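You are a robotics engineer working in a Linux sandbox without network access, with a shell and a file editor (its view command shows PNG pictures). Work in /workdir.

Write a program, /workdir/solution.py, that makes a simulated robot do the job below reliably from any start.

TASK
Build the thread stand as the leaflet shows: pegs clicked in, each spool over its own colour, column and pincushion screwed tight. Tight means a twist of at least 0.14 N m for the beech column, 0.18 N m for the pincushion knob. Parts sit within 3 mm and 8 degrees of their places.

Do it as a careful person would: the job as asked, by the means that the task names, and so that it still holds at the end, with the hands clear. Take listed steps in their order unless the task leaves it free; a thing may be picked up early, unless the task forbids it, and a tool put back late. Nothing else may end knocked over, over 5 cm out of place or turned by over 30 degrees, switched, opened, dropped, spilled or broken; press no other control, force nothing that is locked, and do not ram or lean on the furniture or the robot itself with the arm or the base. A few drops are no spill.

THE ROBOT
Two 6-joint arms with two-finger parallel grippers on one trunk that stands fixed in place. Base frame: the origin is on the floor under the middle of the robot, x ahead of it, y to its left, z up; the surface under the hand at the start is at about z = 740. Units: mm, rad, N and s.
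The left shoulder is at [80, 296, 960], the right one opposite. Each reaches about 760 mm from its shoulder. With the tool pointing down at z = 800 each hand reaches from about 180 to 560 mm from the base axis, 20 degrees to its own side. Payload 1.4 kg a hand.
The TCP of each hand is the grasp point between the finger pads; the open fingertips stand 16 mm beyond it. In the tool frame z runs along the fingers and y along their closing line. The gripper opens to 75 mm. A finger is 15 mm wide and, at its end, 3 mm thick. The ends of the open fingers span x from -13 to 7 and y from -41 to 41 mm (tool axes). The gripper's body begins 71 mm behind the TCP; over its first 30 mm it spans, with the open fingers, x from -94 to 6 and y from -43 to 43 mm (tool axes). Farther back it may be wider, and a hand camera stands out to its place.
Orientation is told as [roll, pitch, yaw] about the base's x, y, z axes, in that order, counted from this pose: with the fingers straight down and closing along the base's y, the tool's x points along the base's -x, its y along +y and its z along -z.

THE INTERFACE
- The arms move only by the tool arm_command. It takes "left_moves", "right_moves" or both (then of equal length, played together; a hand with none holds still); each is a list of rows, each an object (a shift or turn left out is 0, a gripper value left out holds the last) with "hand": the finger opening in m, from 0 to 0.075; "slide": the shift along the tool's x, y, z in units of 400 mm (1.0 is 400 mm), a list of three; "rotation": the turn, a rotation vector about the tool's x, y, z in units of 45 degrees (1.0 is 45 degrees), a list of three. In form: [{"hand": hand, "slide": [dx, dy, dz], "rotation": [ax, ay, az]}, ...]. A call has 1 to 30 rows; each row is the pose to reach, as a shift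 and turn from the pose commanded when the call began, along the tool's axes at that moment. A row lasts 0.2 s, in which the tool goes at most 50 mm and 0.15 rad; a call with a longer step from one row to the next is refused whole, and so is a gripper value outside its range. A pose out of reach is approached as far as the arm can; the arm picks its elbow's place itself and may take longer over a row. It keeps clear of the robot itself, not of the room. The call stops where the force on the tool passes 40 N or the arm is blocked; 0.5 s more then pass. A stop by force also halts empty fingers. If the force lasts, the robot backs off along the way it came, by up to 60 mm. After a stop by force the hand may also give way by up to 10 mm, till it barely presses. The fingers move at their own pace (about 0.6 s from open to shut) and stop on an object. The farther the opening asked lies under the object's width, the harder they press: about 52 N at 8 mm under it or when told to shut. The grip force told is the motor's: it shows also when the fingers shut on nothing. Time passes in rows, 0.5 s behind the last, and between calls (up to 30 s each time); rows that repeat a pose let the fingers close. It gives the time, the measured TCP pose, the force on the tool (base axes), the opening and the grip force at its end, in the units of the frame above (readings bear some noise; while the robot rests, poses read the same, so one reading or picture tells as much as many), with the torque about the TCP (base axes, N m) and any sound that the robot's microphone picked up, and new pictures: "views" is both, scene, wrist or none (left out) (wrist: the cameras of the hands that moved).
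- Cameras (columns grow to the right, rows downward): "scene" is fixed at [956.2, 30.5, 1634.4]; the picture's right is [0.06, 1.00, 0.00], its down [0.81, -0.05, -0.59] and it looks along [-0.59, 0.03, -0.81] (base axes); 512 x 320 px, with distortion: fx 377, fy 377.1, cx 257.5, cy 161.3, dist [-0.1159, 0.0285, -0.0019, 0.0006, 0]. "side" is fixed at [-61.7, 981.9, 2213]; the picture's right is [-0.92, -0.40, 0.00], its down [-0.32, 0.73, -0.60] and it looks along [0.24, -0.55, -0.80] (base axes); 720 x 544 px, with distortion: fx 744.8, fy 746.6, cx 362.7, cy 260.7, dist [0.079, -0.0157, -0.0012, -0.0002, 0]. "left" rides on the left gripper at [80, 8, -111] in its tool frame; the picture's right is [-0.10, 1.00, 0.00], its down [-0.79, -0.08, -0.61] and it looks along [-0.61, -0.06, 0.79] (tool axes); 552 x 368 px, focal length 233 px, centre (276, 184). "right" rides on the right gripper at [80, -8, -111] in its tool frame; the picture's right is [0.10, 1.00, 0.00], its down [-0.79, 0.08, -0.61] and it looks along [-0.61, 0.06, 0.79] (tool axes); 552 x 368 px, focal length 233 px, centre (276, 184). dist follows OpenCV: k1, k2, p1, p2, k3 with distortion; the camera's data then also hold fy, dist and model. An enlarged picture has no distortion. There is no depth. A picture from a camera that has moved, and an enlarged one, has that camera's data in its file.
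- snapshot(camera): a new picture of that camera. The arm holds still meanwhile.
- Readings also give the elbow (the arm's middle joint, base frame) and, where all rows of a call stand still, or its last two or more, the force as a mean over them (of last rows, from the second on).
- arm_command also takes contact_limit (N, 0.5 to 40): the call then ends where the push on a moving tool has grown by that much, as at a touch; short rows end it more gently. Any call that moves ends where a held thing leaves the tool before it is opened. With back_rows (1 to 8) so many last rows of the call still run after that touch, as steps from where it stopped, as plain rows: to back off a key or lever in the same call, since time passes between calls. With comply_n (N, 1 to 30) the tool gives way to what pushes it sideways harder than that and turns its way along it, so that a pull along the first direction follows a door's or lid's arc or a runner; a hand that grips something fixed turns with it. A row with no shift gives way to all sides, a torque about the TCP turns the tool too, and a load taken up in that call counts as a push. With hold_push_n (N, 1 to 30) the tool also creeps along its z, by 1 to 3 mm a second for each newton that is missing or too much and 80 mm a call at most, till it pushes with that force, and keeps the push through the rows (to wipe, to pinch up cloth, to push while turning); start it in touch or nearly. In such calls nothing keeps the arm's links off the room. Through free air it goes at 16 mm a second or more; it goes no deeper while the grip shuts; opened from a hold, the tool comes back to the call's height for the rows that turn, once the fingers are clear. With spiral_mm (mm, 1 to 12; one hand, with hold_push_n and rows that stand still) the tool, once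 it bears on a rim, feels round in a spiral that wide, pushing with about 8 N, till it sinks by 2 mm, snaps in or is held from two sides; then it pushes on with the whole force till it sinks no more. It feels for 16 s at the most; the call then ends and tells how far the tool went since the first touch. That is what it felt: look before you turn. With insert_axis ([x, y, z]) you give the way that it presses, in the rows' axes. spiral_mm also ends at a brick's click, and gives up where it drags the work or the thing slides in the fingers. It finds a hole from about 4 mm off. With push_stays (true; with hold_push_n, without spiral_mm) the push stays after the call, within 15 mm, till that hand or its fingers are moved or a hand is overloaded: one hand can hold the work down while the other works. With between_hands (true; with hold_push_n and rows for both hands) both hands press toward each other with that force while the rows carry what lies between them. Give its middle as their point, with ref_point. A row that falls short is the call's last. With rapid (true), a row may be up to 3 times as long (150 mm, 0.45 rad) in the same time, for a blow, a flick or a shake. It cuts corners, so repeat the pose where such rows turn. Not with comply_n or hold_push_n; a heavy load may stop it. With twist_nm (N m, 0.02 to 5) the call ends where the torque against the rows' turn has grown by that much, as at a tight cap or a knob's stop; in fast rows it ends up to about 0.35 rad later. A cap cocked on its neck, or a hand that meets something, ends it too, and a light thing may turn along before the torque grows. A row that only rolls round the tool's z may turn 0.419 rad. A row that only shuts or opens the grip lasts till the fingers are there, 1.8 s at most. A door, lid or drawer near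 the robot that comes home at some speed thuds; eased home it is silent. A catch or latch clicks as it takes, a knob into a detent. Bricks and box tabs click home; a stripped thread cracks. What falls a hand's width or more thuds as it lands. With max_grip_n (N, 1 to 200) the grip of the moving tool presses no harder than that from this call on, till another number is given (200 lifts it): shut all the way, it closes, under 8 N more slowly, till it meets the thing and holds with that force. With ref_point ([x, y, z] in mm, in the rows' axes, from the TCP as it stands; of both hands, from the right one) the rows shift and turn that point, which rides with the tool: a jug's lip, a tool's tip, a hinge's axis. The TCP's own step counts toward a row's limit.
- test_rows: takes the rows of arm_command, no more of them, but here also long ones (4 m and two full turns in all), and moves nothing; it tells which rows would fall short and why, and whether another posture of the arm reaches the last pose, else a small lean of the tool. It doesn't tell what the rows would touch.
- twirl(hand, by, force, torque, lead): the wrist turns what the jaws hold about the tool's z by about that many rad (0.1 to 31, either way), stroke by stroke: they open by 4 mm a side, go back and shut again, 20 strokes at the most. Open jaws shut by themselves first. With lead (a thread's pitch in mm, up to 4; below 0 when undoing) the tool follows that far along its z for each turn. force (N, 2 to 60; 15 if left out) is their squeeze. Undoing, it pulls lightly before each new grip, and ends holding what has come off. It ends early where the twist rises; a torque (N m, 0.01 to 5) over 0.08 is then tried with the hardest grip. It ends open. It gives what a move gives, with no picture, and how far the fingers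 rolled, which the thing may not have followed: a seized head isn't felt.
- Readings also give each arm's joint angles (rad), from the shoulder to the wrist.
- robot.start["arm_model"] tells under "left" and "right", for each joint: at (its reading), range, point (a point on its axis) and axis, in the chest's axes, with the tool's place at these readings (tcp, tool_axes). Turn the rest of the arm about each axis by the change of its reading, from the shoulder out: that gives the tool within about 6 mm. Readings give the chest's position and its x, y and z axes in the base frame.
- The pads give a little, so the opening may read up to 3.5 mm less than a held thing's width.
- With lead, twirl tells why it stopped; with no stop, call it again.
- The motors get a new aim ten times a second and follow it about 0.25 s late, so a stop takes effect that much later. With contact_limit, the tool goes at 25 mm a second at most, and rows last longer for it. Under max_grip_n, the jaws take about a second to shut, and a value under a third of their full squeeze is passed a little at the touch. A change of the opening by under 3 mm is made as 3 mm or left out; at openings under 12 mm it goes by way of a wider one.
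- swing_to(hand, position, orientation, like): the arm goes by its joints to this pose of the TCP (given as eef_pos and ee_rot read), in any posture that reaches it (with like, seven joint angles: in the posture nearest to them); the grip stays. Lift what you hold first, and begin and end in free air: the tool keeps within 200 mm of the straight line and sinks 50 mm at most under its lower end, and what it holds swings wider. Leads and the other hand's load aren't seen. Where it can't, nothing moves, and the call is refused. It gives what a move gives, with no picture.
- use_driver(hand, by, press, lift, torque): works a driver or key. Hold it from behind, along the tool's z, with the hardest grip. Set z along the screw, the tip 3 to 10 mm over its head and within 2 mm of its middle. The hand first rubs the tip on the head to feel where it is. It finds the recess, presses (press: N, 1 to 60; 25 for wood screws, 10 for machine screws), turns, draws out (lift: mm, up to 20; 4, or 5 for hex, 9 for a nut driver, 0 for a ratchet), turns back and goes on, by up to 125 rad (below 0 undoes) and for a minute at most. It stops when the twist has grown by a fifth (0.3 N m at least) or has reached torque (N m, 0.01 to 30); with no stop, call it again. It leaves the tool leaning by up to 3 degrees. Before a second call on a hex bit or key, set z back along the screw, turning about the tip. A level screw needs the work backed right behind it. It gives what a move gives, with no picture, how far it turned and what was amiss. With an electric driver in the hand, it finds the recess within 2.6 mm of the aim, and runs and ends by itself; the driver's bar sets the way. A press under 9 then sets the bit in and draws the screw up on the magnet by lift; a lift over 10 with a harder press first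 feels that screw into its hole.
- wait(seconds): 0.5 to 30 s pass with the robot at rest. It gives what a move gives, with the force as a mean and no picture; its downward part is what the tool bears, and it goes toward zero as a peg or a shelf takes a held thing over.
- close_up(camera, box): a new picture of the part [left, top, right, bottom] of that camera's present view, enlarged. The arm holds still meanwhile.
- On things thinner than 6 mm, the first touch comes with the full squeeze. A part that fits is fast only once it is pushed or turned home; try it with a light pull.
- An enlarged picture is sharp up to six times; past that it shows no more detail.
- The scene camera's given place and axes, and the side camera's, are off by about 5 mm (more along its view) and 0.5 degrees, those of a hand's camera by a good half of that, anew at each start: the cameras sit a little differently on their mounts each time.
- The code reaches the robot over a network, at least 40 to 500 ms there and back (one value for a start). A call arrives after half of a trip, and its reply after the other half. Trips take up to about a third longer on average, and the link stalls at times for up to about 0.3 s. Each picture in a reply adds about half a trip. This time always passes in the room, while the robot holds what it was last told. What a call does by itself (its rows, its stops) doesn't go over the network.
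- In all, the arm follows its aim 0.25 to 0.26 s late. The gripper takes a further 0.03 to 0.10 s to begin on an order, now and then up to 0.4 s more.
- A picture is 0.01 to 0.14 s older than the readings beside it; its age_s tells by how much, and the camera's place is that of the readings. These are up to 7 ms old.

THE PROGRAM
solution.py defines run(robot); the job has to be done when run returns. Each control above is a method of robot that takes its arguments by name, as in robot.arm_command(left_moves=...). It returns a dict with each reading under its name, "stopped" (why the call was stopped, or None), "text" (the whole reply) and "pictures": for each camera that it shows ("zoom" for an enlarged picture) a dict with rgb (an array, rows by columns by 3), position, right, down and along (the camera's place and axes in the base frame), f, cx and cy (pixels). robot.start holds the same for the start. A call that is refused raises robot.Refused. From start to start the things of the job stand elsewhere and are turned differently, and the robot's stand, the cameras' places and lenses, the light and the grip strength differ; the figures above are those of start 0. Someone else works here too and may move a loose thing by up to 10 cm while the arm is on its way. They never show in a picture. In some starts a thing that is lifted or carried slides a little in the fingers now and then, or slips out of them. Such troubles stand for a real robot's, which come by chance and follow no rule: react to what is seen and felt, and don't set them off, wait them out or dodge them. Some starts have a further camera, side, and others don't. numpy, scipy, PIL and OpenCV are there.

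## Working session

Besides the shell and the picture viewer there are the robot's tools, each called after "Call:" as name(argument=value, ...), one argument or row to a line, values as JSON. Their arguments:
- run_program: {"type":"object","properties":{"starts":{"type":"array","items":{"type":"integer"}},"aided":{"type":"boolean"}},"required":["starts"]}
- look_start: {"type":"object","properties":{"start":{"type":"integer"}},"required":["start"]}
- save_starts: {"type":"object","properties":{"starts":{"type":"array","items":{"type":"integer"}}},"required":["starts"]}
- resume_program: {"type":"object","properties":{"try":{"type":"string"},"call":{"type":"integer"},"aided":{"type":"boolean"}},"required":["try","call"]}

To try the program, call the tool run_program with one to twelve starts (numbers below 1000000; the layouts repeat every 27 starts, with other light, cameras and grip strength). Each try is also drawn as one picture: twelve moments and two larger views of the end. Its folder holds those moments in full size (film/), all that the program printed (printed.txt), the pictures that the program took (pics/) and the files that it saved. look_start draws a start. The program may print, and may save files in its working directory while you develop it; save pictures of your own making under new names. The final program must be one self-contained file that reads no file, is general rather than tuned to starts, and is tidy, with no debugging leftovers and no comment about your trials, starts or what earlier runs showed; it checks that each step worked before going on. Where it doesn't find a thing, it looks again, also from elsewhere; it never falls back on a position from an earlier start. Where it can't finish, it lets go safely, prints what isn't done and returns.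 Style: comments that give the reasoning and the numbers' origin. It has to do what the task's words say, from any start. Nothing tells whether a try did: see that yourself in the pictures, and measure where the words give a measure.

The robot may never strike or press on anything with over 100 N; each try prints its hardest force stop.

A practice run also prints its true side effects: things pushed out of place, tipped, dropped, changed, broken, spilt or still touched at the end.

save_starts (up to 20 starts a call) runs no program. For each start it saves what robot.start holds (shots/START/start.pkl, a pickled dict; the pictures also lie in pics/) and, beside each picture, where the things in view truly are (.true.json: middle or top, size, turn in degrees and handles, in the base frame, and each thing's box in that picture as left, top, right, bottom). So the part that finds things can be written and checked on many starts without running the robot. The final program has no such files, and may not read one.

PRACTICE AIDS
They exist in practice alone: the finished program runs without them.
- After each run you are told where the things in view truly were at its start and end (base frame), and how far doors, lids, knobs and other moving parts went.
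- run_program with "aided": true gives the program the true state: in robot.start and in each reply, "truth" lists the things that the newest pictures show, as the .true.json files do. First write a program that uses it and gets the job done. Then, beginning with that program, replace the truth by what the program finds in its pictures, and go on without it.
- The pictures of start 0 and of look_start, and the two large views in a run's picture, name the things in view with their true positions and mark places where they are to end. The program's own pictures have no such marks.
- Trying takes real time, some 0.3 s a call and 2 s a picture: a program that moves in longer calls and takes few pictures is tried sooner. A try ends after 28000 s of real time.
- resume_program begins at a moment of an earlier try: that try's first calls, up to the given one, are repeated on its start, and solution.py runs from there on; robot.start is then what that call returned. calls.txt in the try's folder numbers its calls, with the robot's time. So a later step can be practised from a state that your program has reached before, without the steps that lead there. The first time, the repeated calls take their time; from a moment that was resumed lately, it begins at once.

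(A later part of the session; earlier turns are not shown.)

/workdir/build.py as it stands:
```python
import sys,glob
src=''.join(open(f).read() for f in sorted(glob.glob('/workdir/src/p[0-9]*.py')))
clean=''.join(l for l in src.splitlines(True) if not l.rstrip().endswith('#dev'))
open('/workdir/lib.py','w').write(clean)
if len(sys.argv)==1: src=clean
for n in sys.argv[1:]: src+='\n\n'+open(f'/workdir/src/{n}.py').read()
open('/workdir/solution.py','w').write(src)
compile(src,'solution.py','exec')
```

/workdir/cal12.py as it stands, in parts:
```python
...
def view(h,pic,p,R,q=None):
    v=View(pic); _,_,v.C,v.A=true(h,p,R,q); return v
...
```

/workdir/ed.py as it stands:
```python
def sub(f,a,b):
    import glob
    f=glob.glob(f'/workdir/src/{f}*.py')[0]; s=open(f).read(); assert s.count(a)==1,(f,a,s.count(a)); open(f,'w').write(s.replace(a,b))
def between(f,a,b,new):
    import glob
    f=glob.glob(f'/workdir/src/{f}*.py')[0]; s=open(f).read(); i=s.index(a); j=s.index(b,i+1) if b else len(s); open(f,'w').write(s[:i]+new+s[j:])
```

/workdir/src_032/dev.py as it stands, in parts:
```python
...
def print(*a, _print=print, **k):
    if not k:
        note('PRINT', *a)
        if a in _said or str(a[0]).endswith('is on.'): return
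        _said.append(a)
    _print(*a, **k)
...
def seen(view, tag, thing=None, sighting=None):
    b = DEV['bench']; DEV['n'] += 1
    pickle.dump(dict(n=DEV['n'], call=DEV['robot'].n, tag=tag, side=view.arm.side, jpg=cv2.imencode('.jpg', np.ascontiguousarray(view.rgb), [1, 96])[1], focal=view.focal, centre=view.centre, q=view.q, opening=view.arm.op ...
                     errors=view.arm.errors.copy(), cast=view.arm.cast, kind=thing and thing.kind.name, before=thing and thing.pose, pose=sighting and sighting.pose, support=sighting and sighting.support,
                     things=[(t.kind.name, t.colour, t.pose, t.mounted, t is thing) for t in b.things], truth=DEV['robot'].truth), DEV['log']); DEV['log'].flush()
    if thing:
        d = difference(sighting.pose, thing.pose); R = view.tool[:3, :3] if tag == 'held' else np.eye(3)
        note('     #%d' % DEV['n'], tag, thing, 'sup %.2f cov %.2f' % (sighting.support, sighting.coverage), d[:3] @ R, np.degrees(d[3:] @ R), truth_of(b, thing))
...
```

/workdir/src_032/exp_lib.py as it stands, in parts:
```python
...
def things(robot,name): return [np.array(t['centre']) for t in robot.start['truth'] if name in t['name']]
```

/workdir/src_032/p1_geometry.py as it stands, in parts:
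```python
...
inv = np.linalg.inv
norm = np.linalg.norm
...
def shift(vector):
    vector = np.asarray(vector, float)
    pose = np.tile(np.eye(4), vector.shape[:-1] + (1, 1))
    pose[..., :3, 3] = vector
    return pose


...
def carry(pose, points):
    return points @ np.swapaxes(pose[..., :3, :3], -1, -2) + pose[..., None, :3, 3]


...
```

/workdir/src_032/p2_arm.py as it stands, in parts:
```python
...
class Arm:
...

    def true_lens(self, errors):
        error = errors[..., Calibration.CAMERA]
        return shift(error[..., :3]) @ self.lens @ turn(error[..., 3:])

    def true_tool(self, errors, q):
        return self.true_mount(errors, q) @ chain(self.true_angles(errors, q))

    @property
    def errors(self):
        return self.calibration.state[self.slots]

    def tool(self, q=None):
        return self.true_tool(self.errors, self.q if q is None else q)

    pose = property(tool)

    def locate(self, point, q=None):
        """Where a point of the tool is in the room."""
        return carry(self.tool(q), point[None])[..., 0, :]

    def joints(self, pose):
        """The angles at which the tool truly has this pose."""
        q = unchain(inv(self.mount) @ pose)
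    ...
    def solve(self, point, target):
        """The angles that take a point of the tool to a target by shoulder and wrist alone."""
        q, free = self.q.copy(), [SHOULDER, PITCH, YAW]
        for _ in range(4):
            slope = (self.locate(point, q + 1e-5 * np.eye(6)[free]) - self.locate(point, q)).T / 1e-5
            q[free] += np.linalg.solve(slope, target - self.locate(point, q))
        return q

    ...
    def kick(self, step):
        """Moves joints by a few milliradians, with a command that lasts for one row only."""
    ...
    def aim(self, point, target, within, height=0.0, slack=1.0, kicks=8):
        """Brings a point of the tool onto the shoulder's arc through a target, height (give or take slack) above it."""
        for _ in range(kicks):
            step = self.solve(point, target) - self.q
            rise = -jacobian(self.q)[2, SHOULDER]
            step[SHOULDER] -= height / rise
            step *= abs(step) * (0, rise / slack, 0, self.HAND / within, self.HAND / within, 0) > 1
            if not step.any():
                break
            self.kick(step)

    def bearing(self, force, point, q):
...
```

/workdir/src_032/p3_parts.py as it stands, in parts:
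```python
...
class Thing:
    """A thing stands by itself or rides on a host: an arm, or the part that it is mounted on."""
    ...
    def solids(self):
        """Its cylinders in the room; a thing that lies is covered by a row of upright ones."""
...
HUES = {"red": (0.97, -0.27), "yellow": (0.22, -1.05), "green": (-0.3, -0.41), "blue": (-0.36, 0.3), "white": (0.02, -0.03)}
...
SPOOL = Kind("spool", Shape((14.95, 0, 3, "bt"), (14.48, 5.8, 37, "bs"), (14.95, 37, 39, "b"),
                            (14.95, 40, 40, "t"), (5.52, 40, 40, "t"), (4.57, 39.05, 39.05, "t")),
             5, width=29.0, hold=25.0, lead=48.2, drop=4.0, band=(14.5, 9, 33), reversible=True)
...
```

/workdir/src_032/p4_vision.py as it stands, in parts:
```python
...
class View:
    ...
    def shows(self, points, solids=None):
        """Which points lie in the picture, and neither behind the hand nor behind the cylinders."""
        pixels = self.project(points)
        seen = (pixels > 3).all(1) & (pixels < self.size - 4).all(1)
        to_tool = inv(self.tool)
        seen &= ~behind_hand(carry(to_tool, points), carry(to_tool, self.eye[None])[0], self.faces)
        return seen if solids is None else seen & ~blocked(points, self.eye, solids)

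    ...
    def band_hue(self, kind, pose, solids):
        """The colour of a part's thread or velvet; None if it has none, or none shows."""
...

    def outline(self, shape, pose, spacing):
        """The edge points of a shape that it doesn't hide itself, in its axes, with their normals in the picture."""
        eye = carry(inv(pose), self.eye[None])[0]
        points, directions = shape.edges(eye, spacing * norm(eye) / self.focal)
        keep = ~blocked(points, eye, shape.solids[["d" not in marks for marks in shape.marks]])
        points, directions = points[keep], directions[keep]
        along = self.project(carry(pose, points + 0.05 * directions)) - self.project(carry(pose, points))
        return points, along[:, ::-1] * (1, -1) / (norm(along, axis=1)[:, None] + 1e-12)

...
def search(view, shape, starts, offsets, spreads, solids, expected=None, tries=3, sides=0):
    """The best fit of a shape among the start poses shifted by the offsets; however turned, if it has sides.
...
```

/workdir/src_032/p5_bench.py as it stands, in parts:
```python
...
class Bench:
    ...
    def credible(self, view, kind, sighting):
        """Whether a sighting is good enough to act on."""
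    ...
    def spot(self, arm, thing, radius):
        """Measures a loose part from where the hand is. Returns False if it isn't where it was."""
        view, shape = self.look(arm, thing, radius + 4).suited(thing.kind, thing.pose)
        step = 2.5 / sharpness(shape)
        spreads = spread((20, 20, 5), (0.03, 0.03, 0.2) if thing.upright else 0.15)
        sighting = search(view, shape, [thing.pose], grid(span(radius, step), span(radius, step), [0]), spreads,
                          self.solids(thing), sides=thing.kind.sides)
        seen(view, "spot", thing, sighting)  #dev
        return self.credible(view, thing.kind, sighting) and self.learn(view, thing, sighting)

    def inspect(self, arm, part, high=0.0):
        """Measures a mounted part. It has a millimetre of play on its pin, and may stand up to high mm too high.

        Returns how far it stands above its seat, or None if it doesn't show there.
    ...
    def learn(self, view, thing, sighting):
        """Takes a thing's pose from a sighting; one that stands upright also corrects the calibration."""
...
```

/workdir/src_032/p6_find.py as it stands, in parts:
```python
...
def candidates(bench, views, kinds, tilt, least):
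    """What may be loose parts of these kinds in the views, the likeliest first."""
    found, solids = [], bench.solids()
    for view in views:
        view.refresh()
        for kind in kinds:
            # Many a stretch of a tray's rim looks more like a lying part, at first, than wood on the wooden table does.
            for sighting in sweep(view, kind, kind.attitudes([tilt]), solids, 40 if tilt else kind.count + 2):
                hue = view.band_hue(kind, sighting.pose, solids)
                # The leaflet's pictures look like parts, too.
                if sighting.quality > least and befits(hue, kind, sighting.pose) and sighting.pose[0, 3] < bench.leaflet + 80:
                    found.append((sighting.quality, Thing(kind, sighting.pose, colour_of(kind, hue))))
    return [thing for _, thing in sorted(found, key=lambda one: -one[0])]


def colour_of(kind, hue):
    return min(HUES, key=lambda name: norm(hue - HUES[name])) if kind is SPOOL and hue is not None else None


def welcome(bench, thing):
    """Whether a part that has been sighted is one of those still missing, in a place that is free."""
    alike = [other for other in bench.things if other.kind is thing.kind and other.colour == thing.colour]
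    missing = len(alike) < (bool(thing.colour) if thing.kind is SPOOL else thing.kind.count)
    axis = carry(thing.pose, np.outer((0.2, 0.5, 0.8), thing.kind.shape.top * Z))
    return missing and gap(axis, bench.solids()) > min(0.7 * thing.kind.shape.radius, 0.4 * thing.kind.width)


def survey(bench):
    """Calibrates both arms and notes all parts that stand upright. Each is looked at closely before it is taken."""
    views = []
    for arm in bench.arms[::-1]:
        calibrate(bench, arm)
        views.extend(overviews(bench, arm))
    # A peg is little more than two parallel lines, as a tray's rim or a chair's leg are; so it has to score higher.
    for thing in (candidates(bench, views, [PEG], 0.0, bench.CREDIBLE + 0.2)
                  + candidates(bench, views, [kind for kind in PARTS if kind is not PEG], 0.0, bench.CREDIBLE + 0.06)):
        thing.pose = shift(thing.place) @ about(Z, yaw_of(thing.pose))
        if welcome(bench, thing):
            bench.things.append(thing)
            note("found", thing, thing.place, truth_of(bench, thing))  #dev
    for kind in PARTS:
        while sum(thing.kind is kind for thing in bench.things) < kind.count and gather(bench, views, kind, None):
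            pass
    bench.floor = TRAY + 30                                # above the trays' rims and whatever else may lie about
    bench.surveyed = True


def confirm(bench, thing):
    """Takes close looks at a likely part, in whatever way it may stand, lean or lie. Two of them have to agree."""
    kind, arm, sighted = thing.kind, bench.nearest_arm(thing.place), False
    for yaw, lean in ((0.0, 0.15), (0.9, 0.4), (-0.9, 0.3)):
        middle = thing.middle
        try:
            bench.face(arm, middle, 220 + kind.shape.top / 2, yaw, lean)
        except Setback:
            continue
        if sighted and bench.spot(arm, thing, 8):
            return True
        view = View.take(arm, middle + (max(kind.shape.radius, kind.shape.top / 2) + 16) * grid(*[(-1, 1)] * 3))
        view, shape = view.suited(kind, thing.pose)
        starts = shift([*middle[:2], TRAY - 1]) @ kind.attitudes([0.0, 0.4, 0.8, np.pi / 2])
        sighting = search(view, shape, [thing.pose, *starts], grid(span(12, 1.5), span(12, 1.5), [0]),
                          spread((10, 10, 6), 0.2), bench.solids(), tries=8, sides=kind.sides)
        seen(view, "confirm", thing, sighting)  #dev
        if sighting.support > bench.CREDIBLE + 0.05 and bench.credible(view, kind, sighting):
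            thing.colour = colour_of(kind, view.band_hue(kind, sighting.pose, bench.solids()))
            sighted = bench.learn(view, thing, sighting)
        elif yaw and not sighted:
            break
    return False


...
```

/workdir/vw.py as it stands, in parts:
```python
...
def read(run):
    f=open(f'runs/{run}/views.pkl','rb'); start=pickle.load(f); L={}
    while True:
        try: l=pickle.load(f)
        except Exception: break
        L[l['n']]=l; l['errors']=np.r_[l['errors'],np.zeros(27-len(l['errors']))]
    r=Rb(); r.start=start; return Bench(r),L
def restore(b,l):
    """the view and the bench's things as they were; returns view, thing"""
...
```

View /workdir/v/m.png

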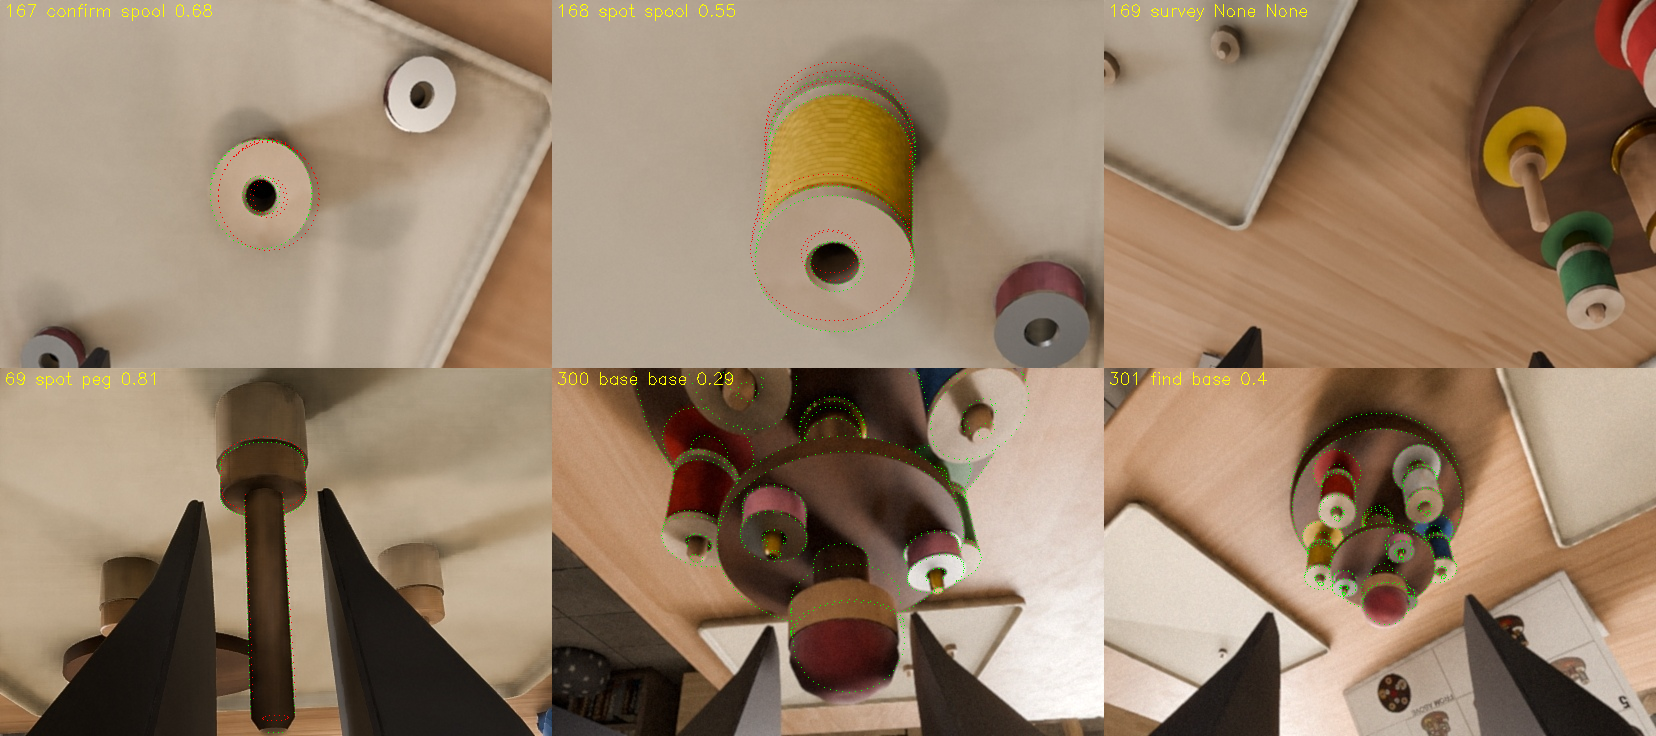

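```bash
cd /workdir && cat > k13.py <<'EOF'
import glob, re, numpy as np
np.set_printoptions(linewidth=200, suppress=True, precision=2)
R = []
for p in glob.glob('runs/03[012]_*/plays.txt'):
    for l in open(p):
        w = l.split()
        if w[2] == 'kick':
            a = [np.array(x.split()[-6:], float) for x in l.split('|')[:3]]
            R.append(a)
R = np.array(R)
for j, name in ((1, 'shoulder'), (3, 'pitch'), (4, 'yaw')):
    for lo, hi in ((0, 1000), (1000, 1500), (1500, 2000), (2000, 3100)):
        row = []
        for a, b in ((1, 5), (5, 10), (10, 20), (20, 99)):
            m = (abs(R[:,1,j]) >= a) & (abs(R[:,1,j]) < b) & (R[:,0,2] >= lo) & (R[:,0,2] < hi)
            row.append('%4d %s' % (m.sum(), np.percentile(R[m,2,j] / R[m,1,j], (10, 50, 90)) if m.any() else ''))
        print(name, lo, ' | '.join(row))
for p in sorted(glob.glob('runs/0[23]*/notes.txt')):
    if int(p[5:8]) < 26: continue
    for l in open(p):
        m = re.search(r'#(\d+) held (.*) sup (\S+) cov \S+ \[(.*?)\] \[(.*?)\]', l)
        if m and (np.linalg.norm(np.array(m[4].split(), float)) > 4): print(p[5:17], l.strip()[:100])
        if 'left the tool' in l and '!!' in l: print(p[5:17], l.strip()[:80])
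EOF
python3 k13.py | cut -c1-170 | head -90
```

```text
shoulder 0   26 [-0.29  0.25  1.09] |  168 [-0.05  0.45  1.85] |   90 [0.1  0.82 1.83] |   17 [-0.05  0.09  0.27]
shoulder 1000   34 [-0.24 -0.02  0.48] |  143 [-0.01  0.47  1.51] |   67 [0.08 0.97 1.66] |    5 [-0.03  0.03  0.29]
shoulder 1500    4 [0.23 0.68 2.28] |   26 [0.   0.6  2.66] |   19 [-0.    0.86  1.74] |    0 
shoulder 2000    0  |   27 [0.66 1.69 2.55] |   20 [1.2  1.89 2.21] |    9 [0.   0.03 0.3 ]
pitch 0  403 [-0.2   1.08  3.52] |  216 [0.11 1.26 2.4 ] |   80 [0.14 1.25 2.41] |   18 [-0.08  0.61  1.7 ]
pitch 1000  467 [-0.1   0.88  2.8 ] |  176 [0.2  1.06 2.15] |   72 [0.39 1.3  1.83] |    6 [-0.05  0.02  0.77]
pitch 1500  127 [-0.1   0.7   2.72] |   55 [0.06 0.97 1.78] |   26 [-0.01  0.63  1.38] |    0 
pitch 2000   44 [-0.06  0.72  1.99] |   34 [0.   0.56 1.43] |   21 [0.   0.59 1.5 ] |    8 [0.02 0.04 0.07]
yaw 0  474 [-0.09  0.89  1.93] |  293 [0.41 0.98 1.58] |  104 [0.71 1.13 1.44] |   14 [-0.03  0.37  1.21]
yaw 1000  598 [-0.14  0.84  1.89] |  366 [0.45 1.   1.49] |  131 [0.63 1.11 1.37] |   12 [0.25 0.95 1.2 ]
yaw 1500  130 [-0.06  1.03  1.76] |   88 [0.44 1.09 1.43] |   64 [0.67 1.1  1.35] |    2 [1.01 1.01 1.02]
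yaw 2000   57 [-0.2   0.46  1.74] |   57 [0.24 0.9  1.55] |   43 [0.32 1.11 1.46] |    2 [0.67 0.74 0.81]
026_start1/n #240 held pincushion sup 0.68 cov 0.82 [ 1.4 -0.4 -4.6] [ 2.8 -2.6  4.1]
026_start12/ #128 held red spool sup 0.66 cov 0.84 [-0.2  0.   4.5] [-0.  -0.1 -0.2] T(290 -45 866 y-176 t4)
026_start12/ #273 held pincushion sup 0.77 cov 0.82 [ 2.6 -0.3 -4.5] [-0.   0.4 -0.2]
026_start12/ #285 held pincushion sup 0.70 cov 0.82 [ 2.3 -0.2 -3.8] [-0.4  0.7 -2. ]
028_start17/ #49 held bobbin sup 0.58 cov 0.70 [ 5.5  0.3 -2.4] [ 0.3 14.8 -0.2] T(503 -204 778 y115 t91)
029_start10/ #132 held blue spool sup 0.48 cov 0.86 [1.6 0.  4.1] [-0.2  1.1 -1.5] T(403 -3 868 y168 t2)
030_start43/ #88 held peg sup 0.64 cov 0.45 [ 2.7 -0.1  4.9] [ 0.1  3.8 -2.2]
031_start27/ #48 held column sup 0.62 cov 0.73 [3.7 0.4 2.5] [0.4 4.9 6.4] T(446 81 837 y-21 t4)
031_start27/ !! 652 stopped in row 13 (left hand): the held thing left the tool; the commande
031_start28/ #140 held peg sup 0.46 cov 0.42 [ 3.8  0.  -1.3] [ 0.3  2.3 -0.3] T(486 100 829 y89 t3)
031_start31/ #84 held peg sup 0.34 cov 0.67 [-1.3 -0.  19.3] [ 0.1 -3.6  2.1] T(392 384 893 y-86 t0)
031_start31/ #85 held peg sup 0.47 cov 0.75 [2.5 0.2 4.5] [ 0.2  3.1 -1.9] T(372 58 819 y-145 t0)
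031_start39/ #193 held bobbin sup 0.34 cov 0.67 [0.4 0.  5.9] [-0.   1.8  0. ] T(345 25 887 y-7 t4)
031_start45/ !! 526 stopped in row 6 (left hand): the held thing left the tool; the commanded
032_start57/ !! 597 stopped in row 10 (left hand): the held thing left the tool; the commande
032_start62/ #102 held peg sup 0.63 cov 0.54 [-1.7  0.2  5.1] [-0.9  3.  -1.2]
032_start64/ #233 held bobbin sup 0.65 cov 0.85 [ 3.5  0.  -3.4] [-0.  -0.2 -0. ]
```

```bash
cd /workdir && grep -n "colour_of" *.py src/*.py | grep -v "^solution\|^lib" ; cat > e.py <<'EOF'
from ed import *
sub('p2', '''        for _ in range(kicks):
            step = self.solve(point, target) - self.q
''', '''        shares = np.ones(6)
        for _ in range(kicks):
            start, step = self.q, self.solve(point, target) - self.q
''')
sub('p2', '''            self.kick(step)
''', '''            self.kick(shares * step)
            # A folded arm has little inertia, so a large kick may take it twice as far.
            shares[(abs(step) > 0.008) & (abs(self.q - start) > 1.6 * abs(step))] *= 0.6
''')
sub('p4', '''    def outline(self, shape, pose, spacing):
''', '''    def colour(self, kind, pose, solids):
        """The name of a spool's colour. None for other parts, and where less than 3 mm of the thread's length shows."""
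        eye, hue = carry(inv(pose), self.eye[None])[0], self.band_hue(kind, pose, solids)
        if kind is not SPOOL or hue is None or norm(eye[:2]) - kind.shape.radius < 0.1 * abs(eye[2]):
            return None
        return min(HUES, key=lambda name: norm(hue - HUES[name]))

    def outline(self, shape, pose, spacing):
''')
between('p6', 'def colour_of(', 'def welcome(', '')
sub('p6', 'Thing(kind, sighting.pose, colour_of(kind, hue))', 'Thing(kind, sighting.pose, view.colour(kind, sighting.pose, solids))')
sub('p6', 'len(alike) < (bool(thing.colour) if thing.kind is SPOOL else thing.kind.count)', 'len(alike) < (1 if thing.kind is SPOOL else thing.kind.count)')
sub('p6', '''        if welcome(bench, thing):
            bench.things.append(thing)
''', '''        if thing.identified and welcome(bench, thing):
            bench.things.append(thing)
''')
sub('p6', '''        if sighted and bench.spot(arm, thing, 8):
''', '''        if sighted and bench.spot(arm, thing, 8) and thing.identified:
''')
sub('p6', 'thing.colour = colour_of(kind, view.band_hue(kind, sighting.pose, bench.solids()))', 'thing.colour = view.colour(kind, sighting.pose, bench.solids()) or thing.colour')
sub('p5', '''        seen(view, "spot", thing, sighting)  #dev
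        return self.credible(view, thing.kind, sighting) and self.learn(view, thing, sighting)
''', '''        seen(view, "spot", thing, sighting)  #dev
        if not self.credible(view, thing.kind, sighting):
            return False
        thing.colour = thing.colour or view.colour(thing.kind, sighting.pose, self.solids(thing))
        return self.learn(view, thing, sighting)
''')
sub('p3', '''    @property
    def place(self):
''', '''    @property
    def identified(self):
        """A spool that has been seen only from straight above could be any of the five."""
        return self.kind is not SPOOL or self.colour is not None

    @property
    def place(self):
''')
EOF
python3 e.py && python3 build.py dev && cat > k14.py <<'EOF'
from vw import *
import glob, os, collections
C = collections.Counter()
for run in sorted(os.path.basename(p) for p in glob.glob('runs/03[012]_*')):
    b, L = read(run)
    for l in L.values():
        if l['kind'] == 'spool' and l['tag'] in ('spot', 'confirm', 'inspect') and l['support'] > 0.4:
            v, t = restore(b, l)
            c = v.colour(SPOOL, l['pose'], b.solids(t))
            if t is None:
                if run == '032_start66': print(run, l['n'], l['tag'], c)
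                continue
            C[l['tag'], 'same' if c == t.colour else 'none' if c is None else 'WRONG'] += 1
            if c not in (None, t.colour): print(run, l['n'], l['tag'], t.colour, c, v.band_hue(SPOOL, l['pose'], b.solids(t)))
print(C)
EOF
python3 k14.py
```

```text
src/p6_find.py:96:                    found.append((sighting.quality, Thing(kind, sighting.pose, colour_of(kind, hue))))
src/p6_find.py:100:def colour_of(kind, hue):
src/p6_find.py:150:            thing.colour = colour_of(kind, view.band_hue(kind, sighting.pose, bench.solids()))
030_start50 170 inspect yellow green [ 0.12 -0.52]
031_start35 213 inspect yellow white [ 0.17 -0.39]
032_start66 167 confirm None
032_start66 168 spot yellow
032_start66 193 confirm None
032_start66 194 spot yellow
032_start66 201 confirm None
032_start66 202 spot None
032_start66 221 confirm None
032_start66 222 spot None
032_start66 247 confirm None
032_start66 248 spot None
Counter({('spot', 'same'): 412, ('inspect', 'same'): 156, ('spot', 'none'): 3, ('inspect', 'WRONG'): 2})
```

```bash
cd /workdir && cat > k15.py <<'EOF'
from vw import *
import glob, os
runs = sorted(os.path.basename(p) for p in glob.glob('runs/03[02]_*'))[int(sys.argv[1])::2]
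for run in runs:
    b, L = read(run)
    S = []
    for l in L.values():
        if l['tag'] in ('spot', 'confirm'): break
        if l['tag'] == 'survey': S.append(l)
    views = [restore(b, l)[0] for l in S]
    got = []
    for t in candidates(b, views, [SPOOL], 0.0, b.CREDIBLE + 0.06):
        t.pose = shift(t.place)
        if t.identified and welcome(b, t): b.things.append(t); got.append(t.colour)
        elif not t.identified: got.append('-')
    print(run, got)
    if run == '032_start66':
        for n in (165, 166):
            v, _ = restore(b, L[n]); print([(t.colour, t.place.round()) for t in candidates(b, [v], [SPOOL], 0.0, 0.3)])
EOF
python3 k15.py 0 & python3 k15.py 1; wait
```

```text
030_start2 ['green', 'red', 'yellow', 'blue']
030_start38 ['red', 'blue', 'yellow', 'green', 'white']
030_start41 ['green', 'red', 'blue', 'yellow', 'white']
030_start46 ['green', 'blue', 'yellow', 'red', 'white']
030_start50 ['yellow', 'red', 'green', 'white', 'blue']
030_start53 ['red', 'green', 'blue', 'white', 'yellow']
032_start55 ['red', 'green', 'yellow', 'blue']
032_start58 ['green', 'red', 'yellow', 'blue', 'white']
032_start62 ['blue', 'red', 'green', 'white', 'yellow']
032_start64 ['blue', 'red', 'green', 'white', 'yellow']
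032_start71 ['green', 'blue', 'red', 'yellow', 'white']
032_start79 ['green', 'red', 'white', 'yellow', 'blue']
030_start15 ['red', 'yellow', 'green', 'blue', 'white']
030_start33 ['red', 'blue', 'green', 'yellow', 'white']
030_start40 ['green', 'blue', 'yellow', 'red', 'white']
030_start43 ['green', 'yellow', 'white', 'red', 'blue']
030_start49 ['red', 'blue', 'green', 'white']
030_start51 ['green', 'red', 'blue', 'yellow']
032_start54 ['red', 'green']
032_start57 ['blue', 'red', 'green', 'yellow', 'white']
032_start59 ['green', 'blue', 'red', 'yellow']
032_start63 ['green', 'red', 'blue', 'white']
032_start66 ['blue', 'white', 'red', 'green', 'yellow']
[(None, array([ 235., -251.,  743.]))]
[('yellow', array([ 233., -248.,  743.]))]
032_start75 ['green', 'red', 'yellow', 'white', 'blue']
```

```bash
cd /workdir && for r in 030_start2 032_start55 030_start49 030_start51 032_start54 032_start59 032_start63; do echo $r $(grep -c "^found.*spool" runs/$r/notes.txt) $(grep "^hunted.*spool" runs/$r/notes.txt | awk '{print $2, $NF}' | cut -c1-12); done; grep -n "confirm\|hunted" runs/032_start54/notes.txt | cut -c1-110 | head -24; python3 - <<'EOF'
import re,glob,numpy as np
for p in sorted(glob.glob('/workdir/runs/032*/notes.txt')):
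    t=open(p).read(); out=[]
    for k in ('column','peg','spool','shelf','bobbin','pincushion'):
        s=[float(x) for x in re.findall(r'spot (?:\w+ )?%s sup (\S+)'%k,t)]; s=[x for x in s if x>0.3]
        i=[float(x) for x in re.findall(r'inspect (?:\w+ )?%s sup (\S+)'%k,t)]
        out.append('%s %.2f/%.2f'%(k[:3],min(s or [0]),min(i or [0])))
    s=[float(x) for x in re.findall(r'base base sup (\S+)',t)]
    print(p[14:25],*out,'base %.2f'%min(s),'missed',t.count('MISSED'))
EOF
```

```text
030_start2 5
032_start55 5
030_start49 5
030_start51 4 white 0.0 white 0.0
032_start54 3 yellow 8.537 white 0.0
032_start59 4 white 0.0
032_start63 4 yellow 0.0 blue 0.0
36:     #29 confirm yellow spool sup 0.52 cov 1.00 [-0.1 -1.3  0.8] [-0.3 -1.3  4. ] 
39:hunted yellow spool [ 453.  -154.7  743.8] 8.537736462515939e-07 
40:     #31 confirm white spool sup 0.53 cov 1.00 [0.5 2.9 1.1] [-0.1 -0.2  0. ] 
43:     #33 confirm white spool sup 0.44 cov 1.00 [-0.8  0.7  0.7] [-0.3 -0.3 -0. ] 
45:hunted white spool [ 368.5 -188.6  743.7] 0.0 
032_start54 col 0.61/0.79 peg 0.62/0.66 spo 0.39/0.59 she 0.80/0.49 bob 0.49/0.68 pin 0.55/0.75 base 0.38 missed 1
032_start55 col 0.60/0.64 peg 0.57/0.60 spo 0.61/0.60 she 0.75/0.54 bob 0.64/0.69 pin 0.49/0.65 base 0.28 missed 0
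032_start57 col 0.64/0.77 peg 0.69/0.64 spo 0.69/0.65 she 0.77/0.51 bob 0.54/0.68 pin 0.61/0.70 base 0.40 missed 0
032_start58 col 0.50/0.73 peg 0.50/0.57 spo 0.63/0.58 she 0.69/0.47 bob 0.57/0.69 pin 0.56/0.63 base 0.38 missed 3
032_start59 col 0.66/0.75 peg 0.64/0.53 spo 0.61/0.57 she 0.80/0.49 bob 0.53/0.66 pin 0.47/0.70 base 0.34 missed 0
032_start62 col 0.60/0.74 peg 0.69/0.68 spo 0.73/0.74 she 0.81/0.57 bob 0.63/0.72 pin 0.53/0.78 base 0.39 missed 4
032_start63 col 0.54/0.73 peg 0.61/0.63 spo 0.57/0.60 she 0.76/0.53 bob 0.46/0.63 pin 0.38/0.69 base 0.39 missed 0
032_start64 col 0.55/0.75 peg 0.64/0.68 spo 0.61/0.66 she 0.80/0.46 bob 0.43/0.68 pin 0.66/0.73 base 0.34 missed 0
032_start66 col 0.54/0.76 peg 0.67/0.68 spo 0.51/0.58 she 0.00/0.00 bob 0.66/0.00 pin 0.00/0.00 base 0.56 missed 1
032_start71 col 0.58/0.74 peg 0.53/0.62 spo 0.63/0.65 she 0.75/0.48 bob 0.47/0.60 pin 0.63/0.73 base 0.36 missed 2
032_start75 col 0.59/0.76 peg 0.65/0.60 spo 0.67/0.66 she 0.72/0.43 bob 0.55/0.73 pin 0.63/0.74 base 0.33 missed 3
032_start79 col 0.72/0.75 peg 0.69/0.64 spo 0.65/0.65 she 0.80/0.50 bob 0.66/0.71 pin 0.57/0.76 base 0.41 missed 0
```

```bash
cd /workdir && grep "spot.*spool\|confirm" runs/032_start54/notes.txt | cut -c1-90; grep "spot pincush\|confirm pinc\|spot blue\|confirm blue\|hunted\|found pinc\|found blue" runs/032_start63/notes.txt | cut -c1-100;  grep "spot pincush\|confirm pinc\|hunted pin\|found pinc" runs/032_start64/notes.txt | cut -c1-100; grep "spot green\|hunted green\|found green" runs/032_start5[78]/notes.txt | cut -c1-130; grep "spot red\|hunted red\|found red" runs/032_start71/notes.txt | cut -c1-100; python3 vw.py 032_start54 29 31 32 33
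```

```text
     #29 confirm yellow spool sup 0.52 cov 1.00 [-0.1 -1.3  0.8] [-0.3 -1.3  4. ] 
     #30 spot yellow spool sup 0.52 cov 1.00 [-0.2 -0.   0.8] [-0.2 -0.5  0. ] 
     #31 confirm white spool sup 0.53 cov 1.00 [0.5 2.9 1.1] [-0.1 -0.2  0. ] 
     #32 spot white spool sup 0.39 cov 1.00 [-0.6  1.5 -0.2] [-0.4 -0.2  1.4] 
     #33 confirm white spool sup 0.44 cov 1.00 [-0.8  0.7  0.7] [-0.3 -0.3 -0. ] 
     #34 spot white spool sup 0.55 cov 1.00 [-1.6 -1.1 -0.1] [-0.6  0.1 -0. ] 
     #112 spot red spool sup 0.61 cov 1.00 [-4.4  1.7  1.3] [-0.5 -0.4 -1. ] 
     #113 spot red spool sup 0.67 cov 1.00 [-0.2  1.3 -0.4] [-0.4 -0.3  4. ] 
     #128 spot yellow spool sup 0.72 cov 1.00 [ 0.9  0.7 -2.3] [-0.   0.2 -1.5] 
     #129 spot yellow spool sup 0.74 cov 1.00 [-0.5 -0.6  0. ] [-0.2  0.2 -2.2] 
     #130 spot yellow spool sup 0.74 cov 1.00 [0.  0.1 0.1] [-0.3  0.2 -2.7] 
     #142 spot green spool sup 0.66 cov 1.00 [-5.3  3.2 -0.1] [-0.1 -0.2 -0. ] 
     #143 spot green spool sup 0.64 cov 1.00 [-0.3 -0.7 -0.1] [-0.1 -0.1  0. ] 
     #144 spot green spool sup 0.70 cov 1.00 [ 0.2  1.2 -0.2] [-0.2  0.1  1.5] 
     #159 spot blue spool sup 0.63 cov 1.00 [-6.5  4.1 -1. ] [ 0.1 -0.2  1.1] 
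     #160 spot blue spool sup 0.62 cov 1.00 [-0.1  0.9 -0.3] [ 0.  -0.1 -1.1] 
     #161 spot blue spool sup 0.68 cov 1.00 [-0.1 -0.6 -0. ] [ 0.1  0.1 -1.8] 
     #173 spot white spool sup 0.61 cov 1.00 [ 0.4  1.4 -0.7] [-0.1  0.1  0.5] 
     #174 spot white spool sup 0.69 cov 1.00 [ 0.7  0.2 -0.4] [ 0.  -0.  -0.8] 
found blue spool [ 346.3 -272.4  742.9] 
found pincushion [ 407.8 -269.8  743. ] 
hunted peg [270.3 382.2 747. ] 0.0 
hunted peg [272.4 296.  746.4] 0.0 
hunted peg [268.2 466.5 747. ] 8.537736462515939e-07 
hunted yellow spool [ 443.1 -103.2  743.8] 0.0 
     #114 spot blue spool sup 0.11 cov 1.00 [19.3 -0.5 -1.9] [0.3 0.6 3.8] 
     #116 confirm blue spool sup 0.66 cov 1.00 [ 1.9 -1.1  0.3] [-0.1 -0.6  0. ] 
     #117 spot blue spool sup 0.65 cov 1.00 [-2.2  2.5  1. ] [0.5 0.1 2.2] 
hunted blue spool [ 361.5 -189.9  743.4] 0.0 
     #118 spot blue spool sup 0.64 cov 1.00 [ 1.  -0.5  0.4] [ 0.1 -0.1 -0. ] 
     #119 spot blue spool sup 0.74 cov 1.00 [-0.  -1.5 -0.3] [-0.1 -0.   0. ] 
     #233 spot pincushion sup 0.53 cov 1.00 [ 8.2  1.4 -3.6] [0.3 1.  0. ] 
     #234 spot pincushion sup 0.52 cov 1.00 [-0.4 -0.3 -0.4] [-0.   1.2  0.9] 
     #235 spot pincushion sup 0.38 cov 1.00 [-0.2  0.8  1.7] [-0.1  1.  -1.8] 
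     #237 confirm pincushion sup 0.64 cov 1.00 [1.3 0.4 0.5] [ 0.6 -0.5  0. ] 
     #238 spot pincushion sup 0.61 cov 1.00 [ 0.5  0.9 -0. ] [ 0.1 -0.1 -0. ] 
hunted pincushion [ 413.9 -268.5  743. ] 0.0 
     #239 spot pincushion sup 0.65 cov 1.00 [-0.5  1.4  0.2] [0.3 0.2 0.2] 
     #240 spot pincushion sup 0.38 cov 1.00 [ 0.8  0.4 -1.3] [-3.   1.4  8. ] 
     #242 confirm pincushion sup 0.66 cov 1.00 [ 0.8 -0.2  0.6] [ 0.1 -0.3  0. ] 
     #243 spot pincushion sup 0.61 cov 1.00 [-0.9  0.8  0.2] [0.3 0.1 0.4] 
hunted pincushion [ 413.4 -268.6  743.2] 0.0 
     #244 spot pincushion sup 0.42 cov 1.00 [-0.8 -0.3  1.1] [ 1.6 -0.3  6.6] 
     #245 spot pincushion sup 0.59 cov 1.00 [ 2.8 -1.8 -1.8] [0.7 0.5 4.1] 
found pincushion [ 384.9 -386.2  743.1] 
     #252 spot pincushion sup 0.08 cov 1.00 [-16.2   2.5  -0.9] [ 0.1 -0.6 -0. ] 
     #254 confirm pincushion sup 0.70 cov 1.00 [-1.3 -0.4  1.2] [-0.6  0.1 -0.1] 
     #255 spot pincushion sup 0.66 cov 1.00 [0.3 0.  0.8] [ 0.3 -0.3 -0.8] 
hunted pincushion [ 451.4 -437.5  744.1] 0.0 
     #256 spot pincushion sup 0.69 cov 1.00 [-0.7  0.1  0.7] [ 0.  -0.2 -0. ] 
     #257 spot pincushion sup 0.72 cov 1.00 [ 0.4 -1.   0. ] [-0.1 -0.3  1.9] 
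runs/032_start57/notes.txt:found green spool [ 549.2 -239.   743.1] 
runs/032_start57/notes.txt:     #127 spot green spool sup 0.07 cov 1.00 [  5.2 -12.6   0.9] [ 0.1 -0.2  0. ] 
runs/032_start57/notes.txt:     #130 spot green spool sup 0.69 cov 1.00 [ 0.6 -0.   0.8] [-0.  -0.2  0.1] 
runs/032_start57/notes.txt:hunted green spool [ 490.6 -239.3  743.4] 0.0 
runs/032_start57/notes.txt:     #131 spot green spool sup 0.74 cov 1.00 [-1.4  1.3  0.5] [-0.1 -0.1 -1.6] 
runs/032_start57/notes.txt:     #132 spot green spool sup 0.72 cov 1.00 [ 0.1 -1.3 -0.2] [-0.1 -0.   1.5] 
runs/032_start58/notes.txt:found green spool [ 522.2 -183.4  743.1] 
runs/032_start58/notes.txt:     #121 spot green spool sup 0.06 cov 1.00 [-12.3  22.1  -3.3] [-0.6 -0.2 -1.7] 
runs/032_start58/notes.txt:     #124 spot green spool sup 0.70 cov 1.00 [-1.4  0.7 -0. ] [-0.1 -0.2 -0. ] 
runs/032_start58/notes.txt:hunted green spool [ 483.5 -135.3  743.7] 0.0 
runs/032_start58/notes.txt:     #125 spot green spool sup 0.69 cov 1.00 [-0.5 -1.2  1. ] [ 0.  -0.2 -0.6] 
runs/032_start58/notes.txt:     #126 spot green spool sup 0.69 cov 1.00 [-0.1  0.4 -0.2] [-0.1 -0.1  0.1] 
found red spool [ 473.2 -373.4  743.4] 
     #168 spot red spool sup 0.07 cov 0.92 [ 14.3 -17.7   4.1] [-0.8  0.7 -0. ] 
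     #171 spot red spool sup 0.75 cov 1.00 [-0.1  1.9  0.6] [ 0.2 -0.2 -0. ] 
hunted red spool [ 455.  -293.6  744.2] 0.0 
     #172 spot red spool sup 0.64 cov 1.00 [-0.3 -0.7  0.3] [ 0.1 -0.1  0. ] 
     #173 spot red spool sup 0.63 cov 1.00 [ 0.7 -0.3 -0.4] [ 0. -0. -0.] 
(368, 552, 3)
```

View /workdir/v/m.png

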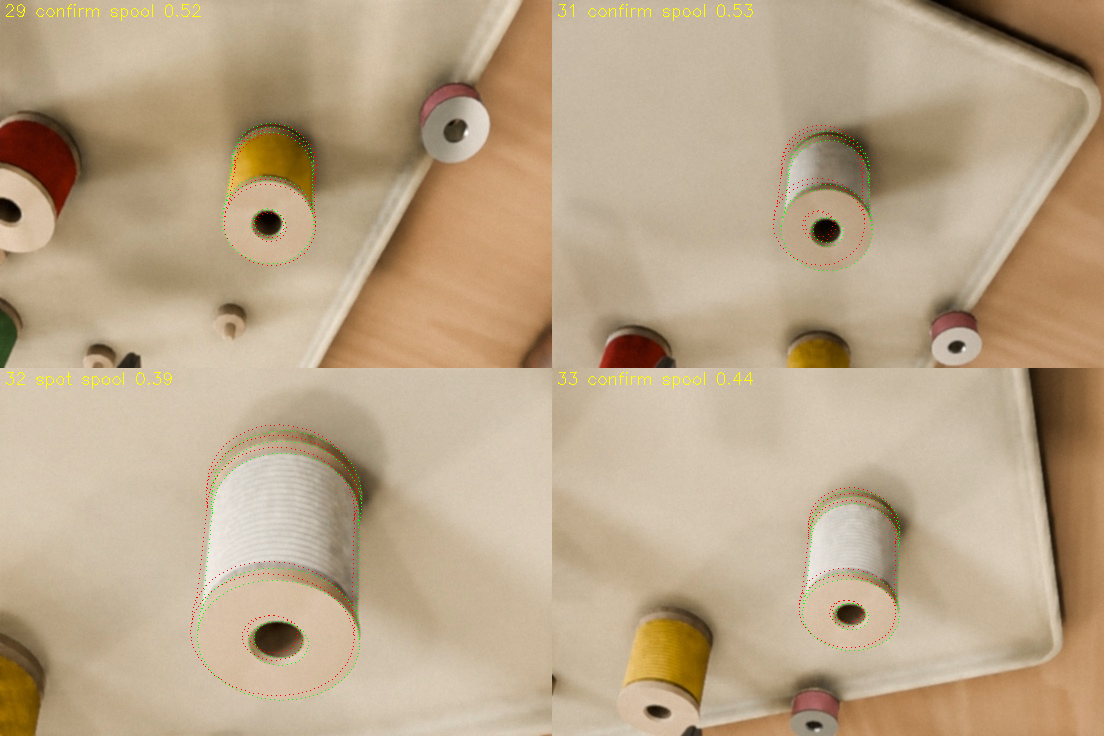

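```bash
cd /workdir && python3 - <<'EOF'
import re,glob,numpy as np
for k in ('column','spool','shelf','pincushion','bobbin'):
    out=[]
    for p in sorted(glob.glob('/workdir/runs/0[23]*/notes.txt')):
        if int(p[14:17])<26: continue
        for n,tag,s,c in re.findall(r'#(\d+) (spot|confirm) (?:\w+ )?%s sup (\S+) cov (\S+)'%k,open(p).read()):
            if 0.17<float(s)<0.45: out.append((float(s),'%s:%s%s'%(p[15:].split('/')[0].replace('_start','_'),tag[0],n)))
    print(k,' '.join('%.2f(%s)'%o for o in sorted(out)[-32:]))
EOF
python3 vw.py 032_start63 235 240 244
```

```text
column 0.35(32_58:c23) 0.36(32_58:c24) 0.36(32_58:c26) 0.38(32_58:c25)
spool 0.31(29_21:s120) 0.39(32_54:s32) 0.44(32_54:c33)
shelf 
pincushion 0.38(30_40:s227) 0.38(32_63:s235) 0.38(32_63:s240) 0.40(29_10:s251) 0.41(30_15:s264) 0.42(32_63:s244) 0.43(31_43:s234) 0.44(30_41:s225)
bobbin 0.21(31_39:c356) 0.23(31_39:c223) 0.23(31_39:c399) 0.24(31_39:c397) 0.25(31_39:c224) 0.25(31_39:c364) 0.26(31_39:c357) 0.26(31_39:c365) 0.28(31_39:c395) 0.30(31_39:c335) 0.30(31_39:c373) 0.30(31_39:c394) 0.34(27_17:c33) 0.34(27_17:c35) 0.36(27_17:c34) 0.36(31_39:c334) 0.37(27_17:c32) 0.38(31_39:c396) 0.38(31_39:c398) 0.40(31_34:s199) 0.42(31_34:c197) 0.42(31_36:s187) 0.43(32_64:s188) 0.44(26_12:s201) 0.44(29_17:s192) 0.44(31_36:s188)
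(368, 552, 3)
```

View /workdir/v/m.png

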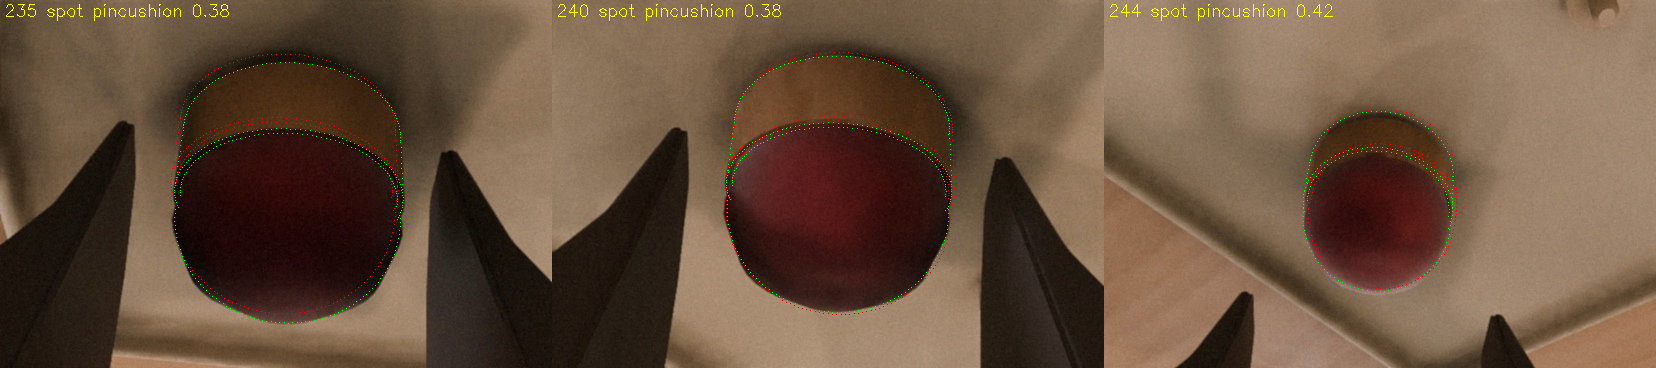

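```bash
cd /workdir && grep -n "column" runs/032_start58/notes.txt | head -14 | cut -c1-120; python3 vw.py 032_start58 23 24 25 26 27 029_start21 120
```

```text
33:     #23 confirm column sup 0.35 cov 1.00 [-24.   16.7   3.1] [ 11.3  23.1 -40.4] 
34:     #24 confirm column sup 0.36 cov 1.00 [-24.1  16.8   4.1] [ 11.1  23.3 -42.7] 
35:     #25 confirm column sup 0.38 cov 1.00 [ 0.9 -0.7 -0.1] [-2.9  0.1  0.1] 
36:     #26 confirm column sup 0.36 cov 1.00 [-1.  -8.   2.3] [-0.1  0.2  0. ] 
37:     #27 confirm column sup 0.57 cov 1.00 [-2.6 -3.4  1.9] [ 0.9 -0.2 -0. ] 
38:      new slots column True
39:     #28 spot column sup 0.60 cov 1.00 [-0.3  0.8  3.4] [ 1.5 -0.2  0. ] 
40:hunted column [500.7 525.9 743.4] 0.0 
57:PLAN column call 87 t=223 real 446 [(np.float64(0.3), 'left', 10)]
58:     #37 spot column sup 0.50 cov 1.00 [ 1.8 -0.2  0.3] [ 0.8 -0.5  1.4] 
60:     #38 spot column sup 0.57 cov 1.00 [ 2.  -1.5 -0. ] [ 0.7 -0.6 -1.6] 
62:   shut column 25.4
63:     #39 held column sup 0.60 cov 0.77 [-0.6 -0.1  0. ] [ 0.  -0.9  0. ] 
64:     #40 held column sup 0.69 cov 0.77 [ 0.4 -0.  -0.1] [0.  0.3 0. ] 
(368, 552, 3)
```

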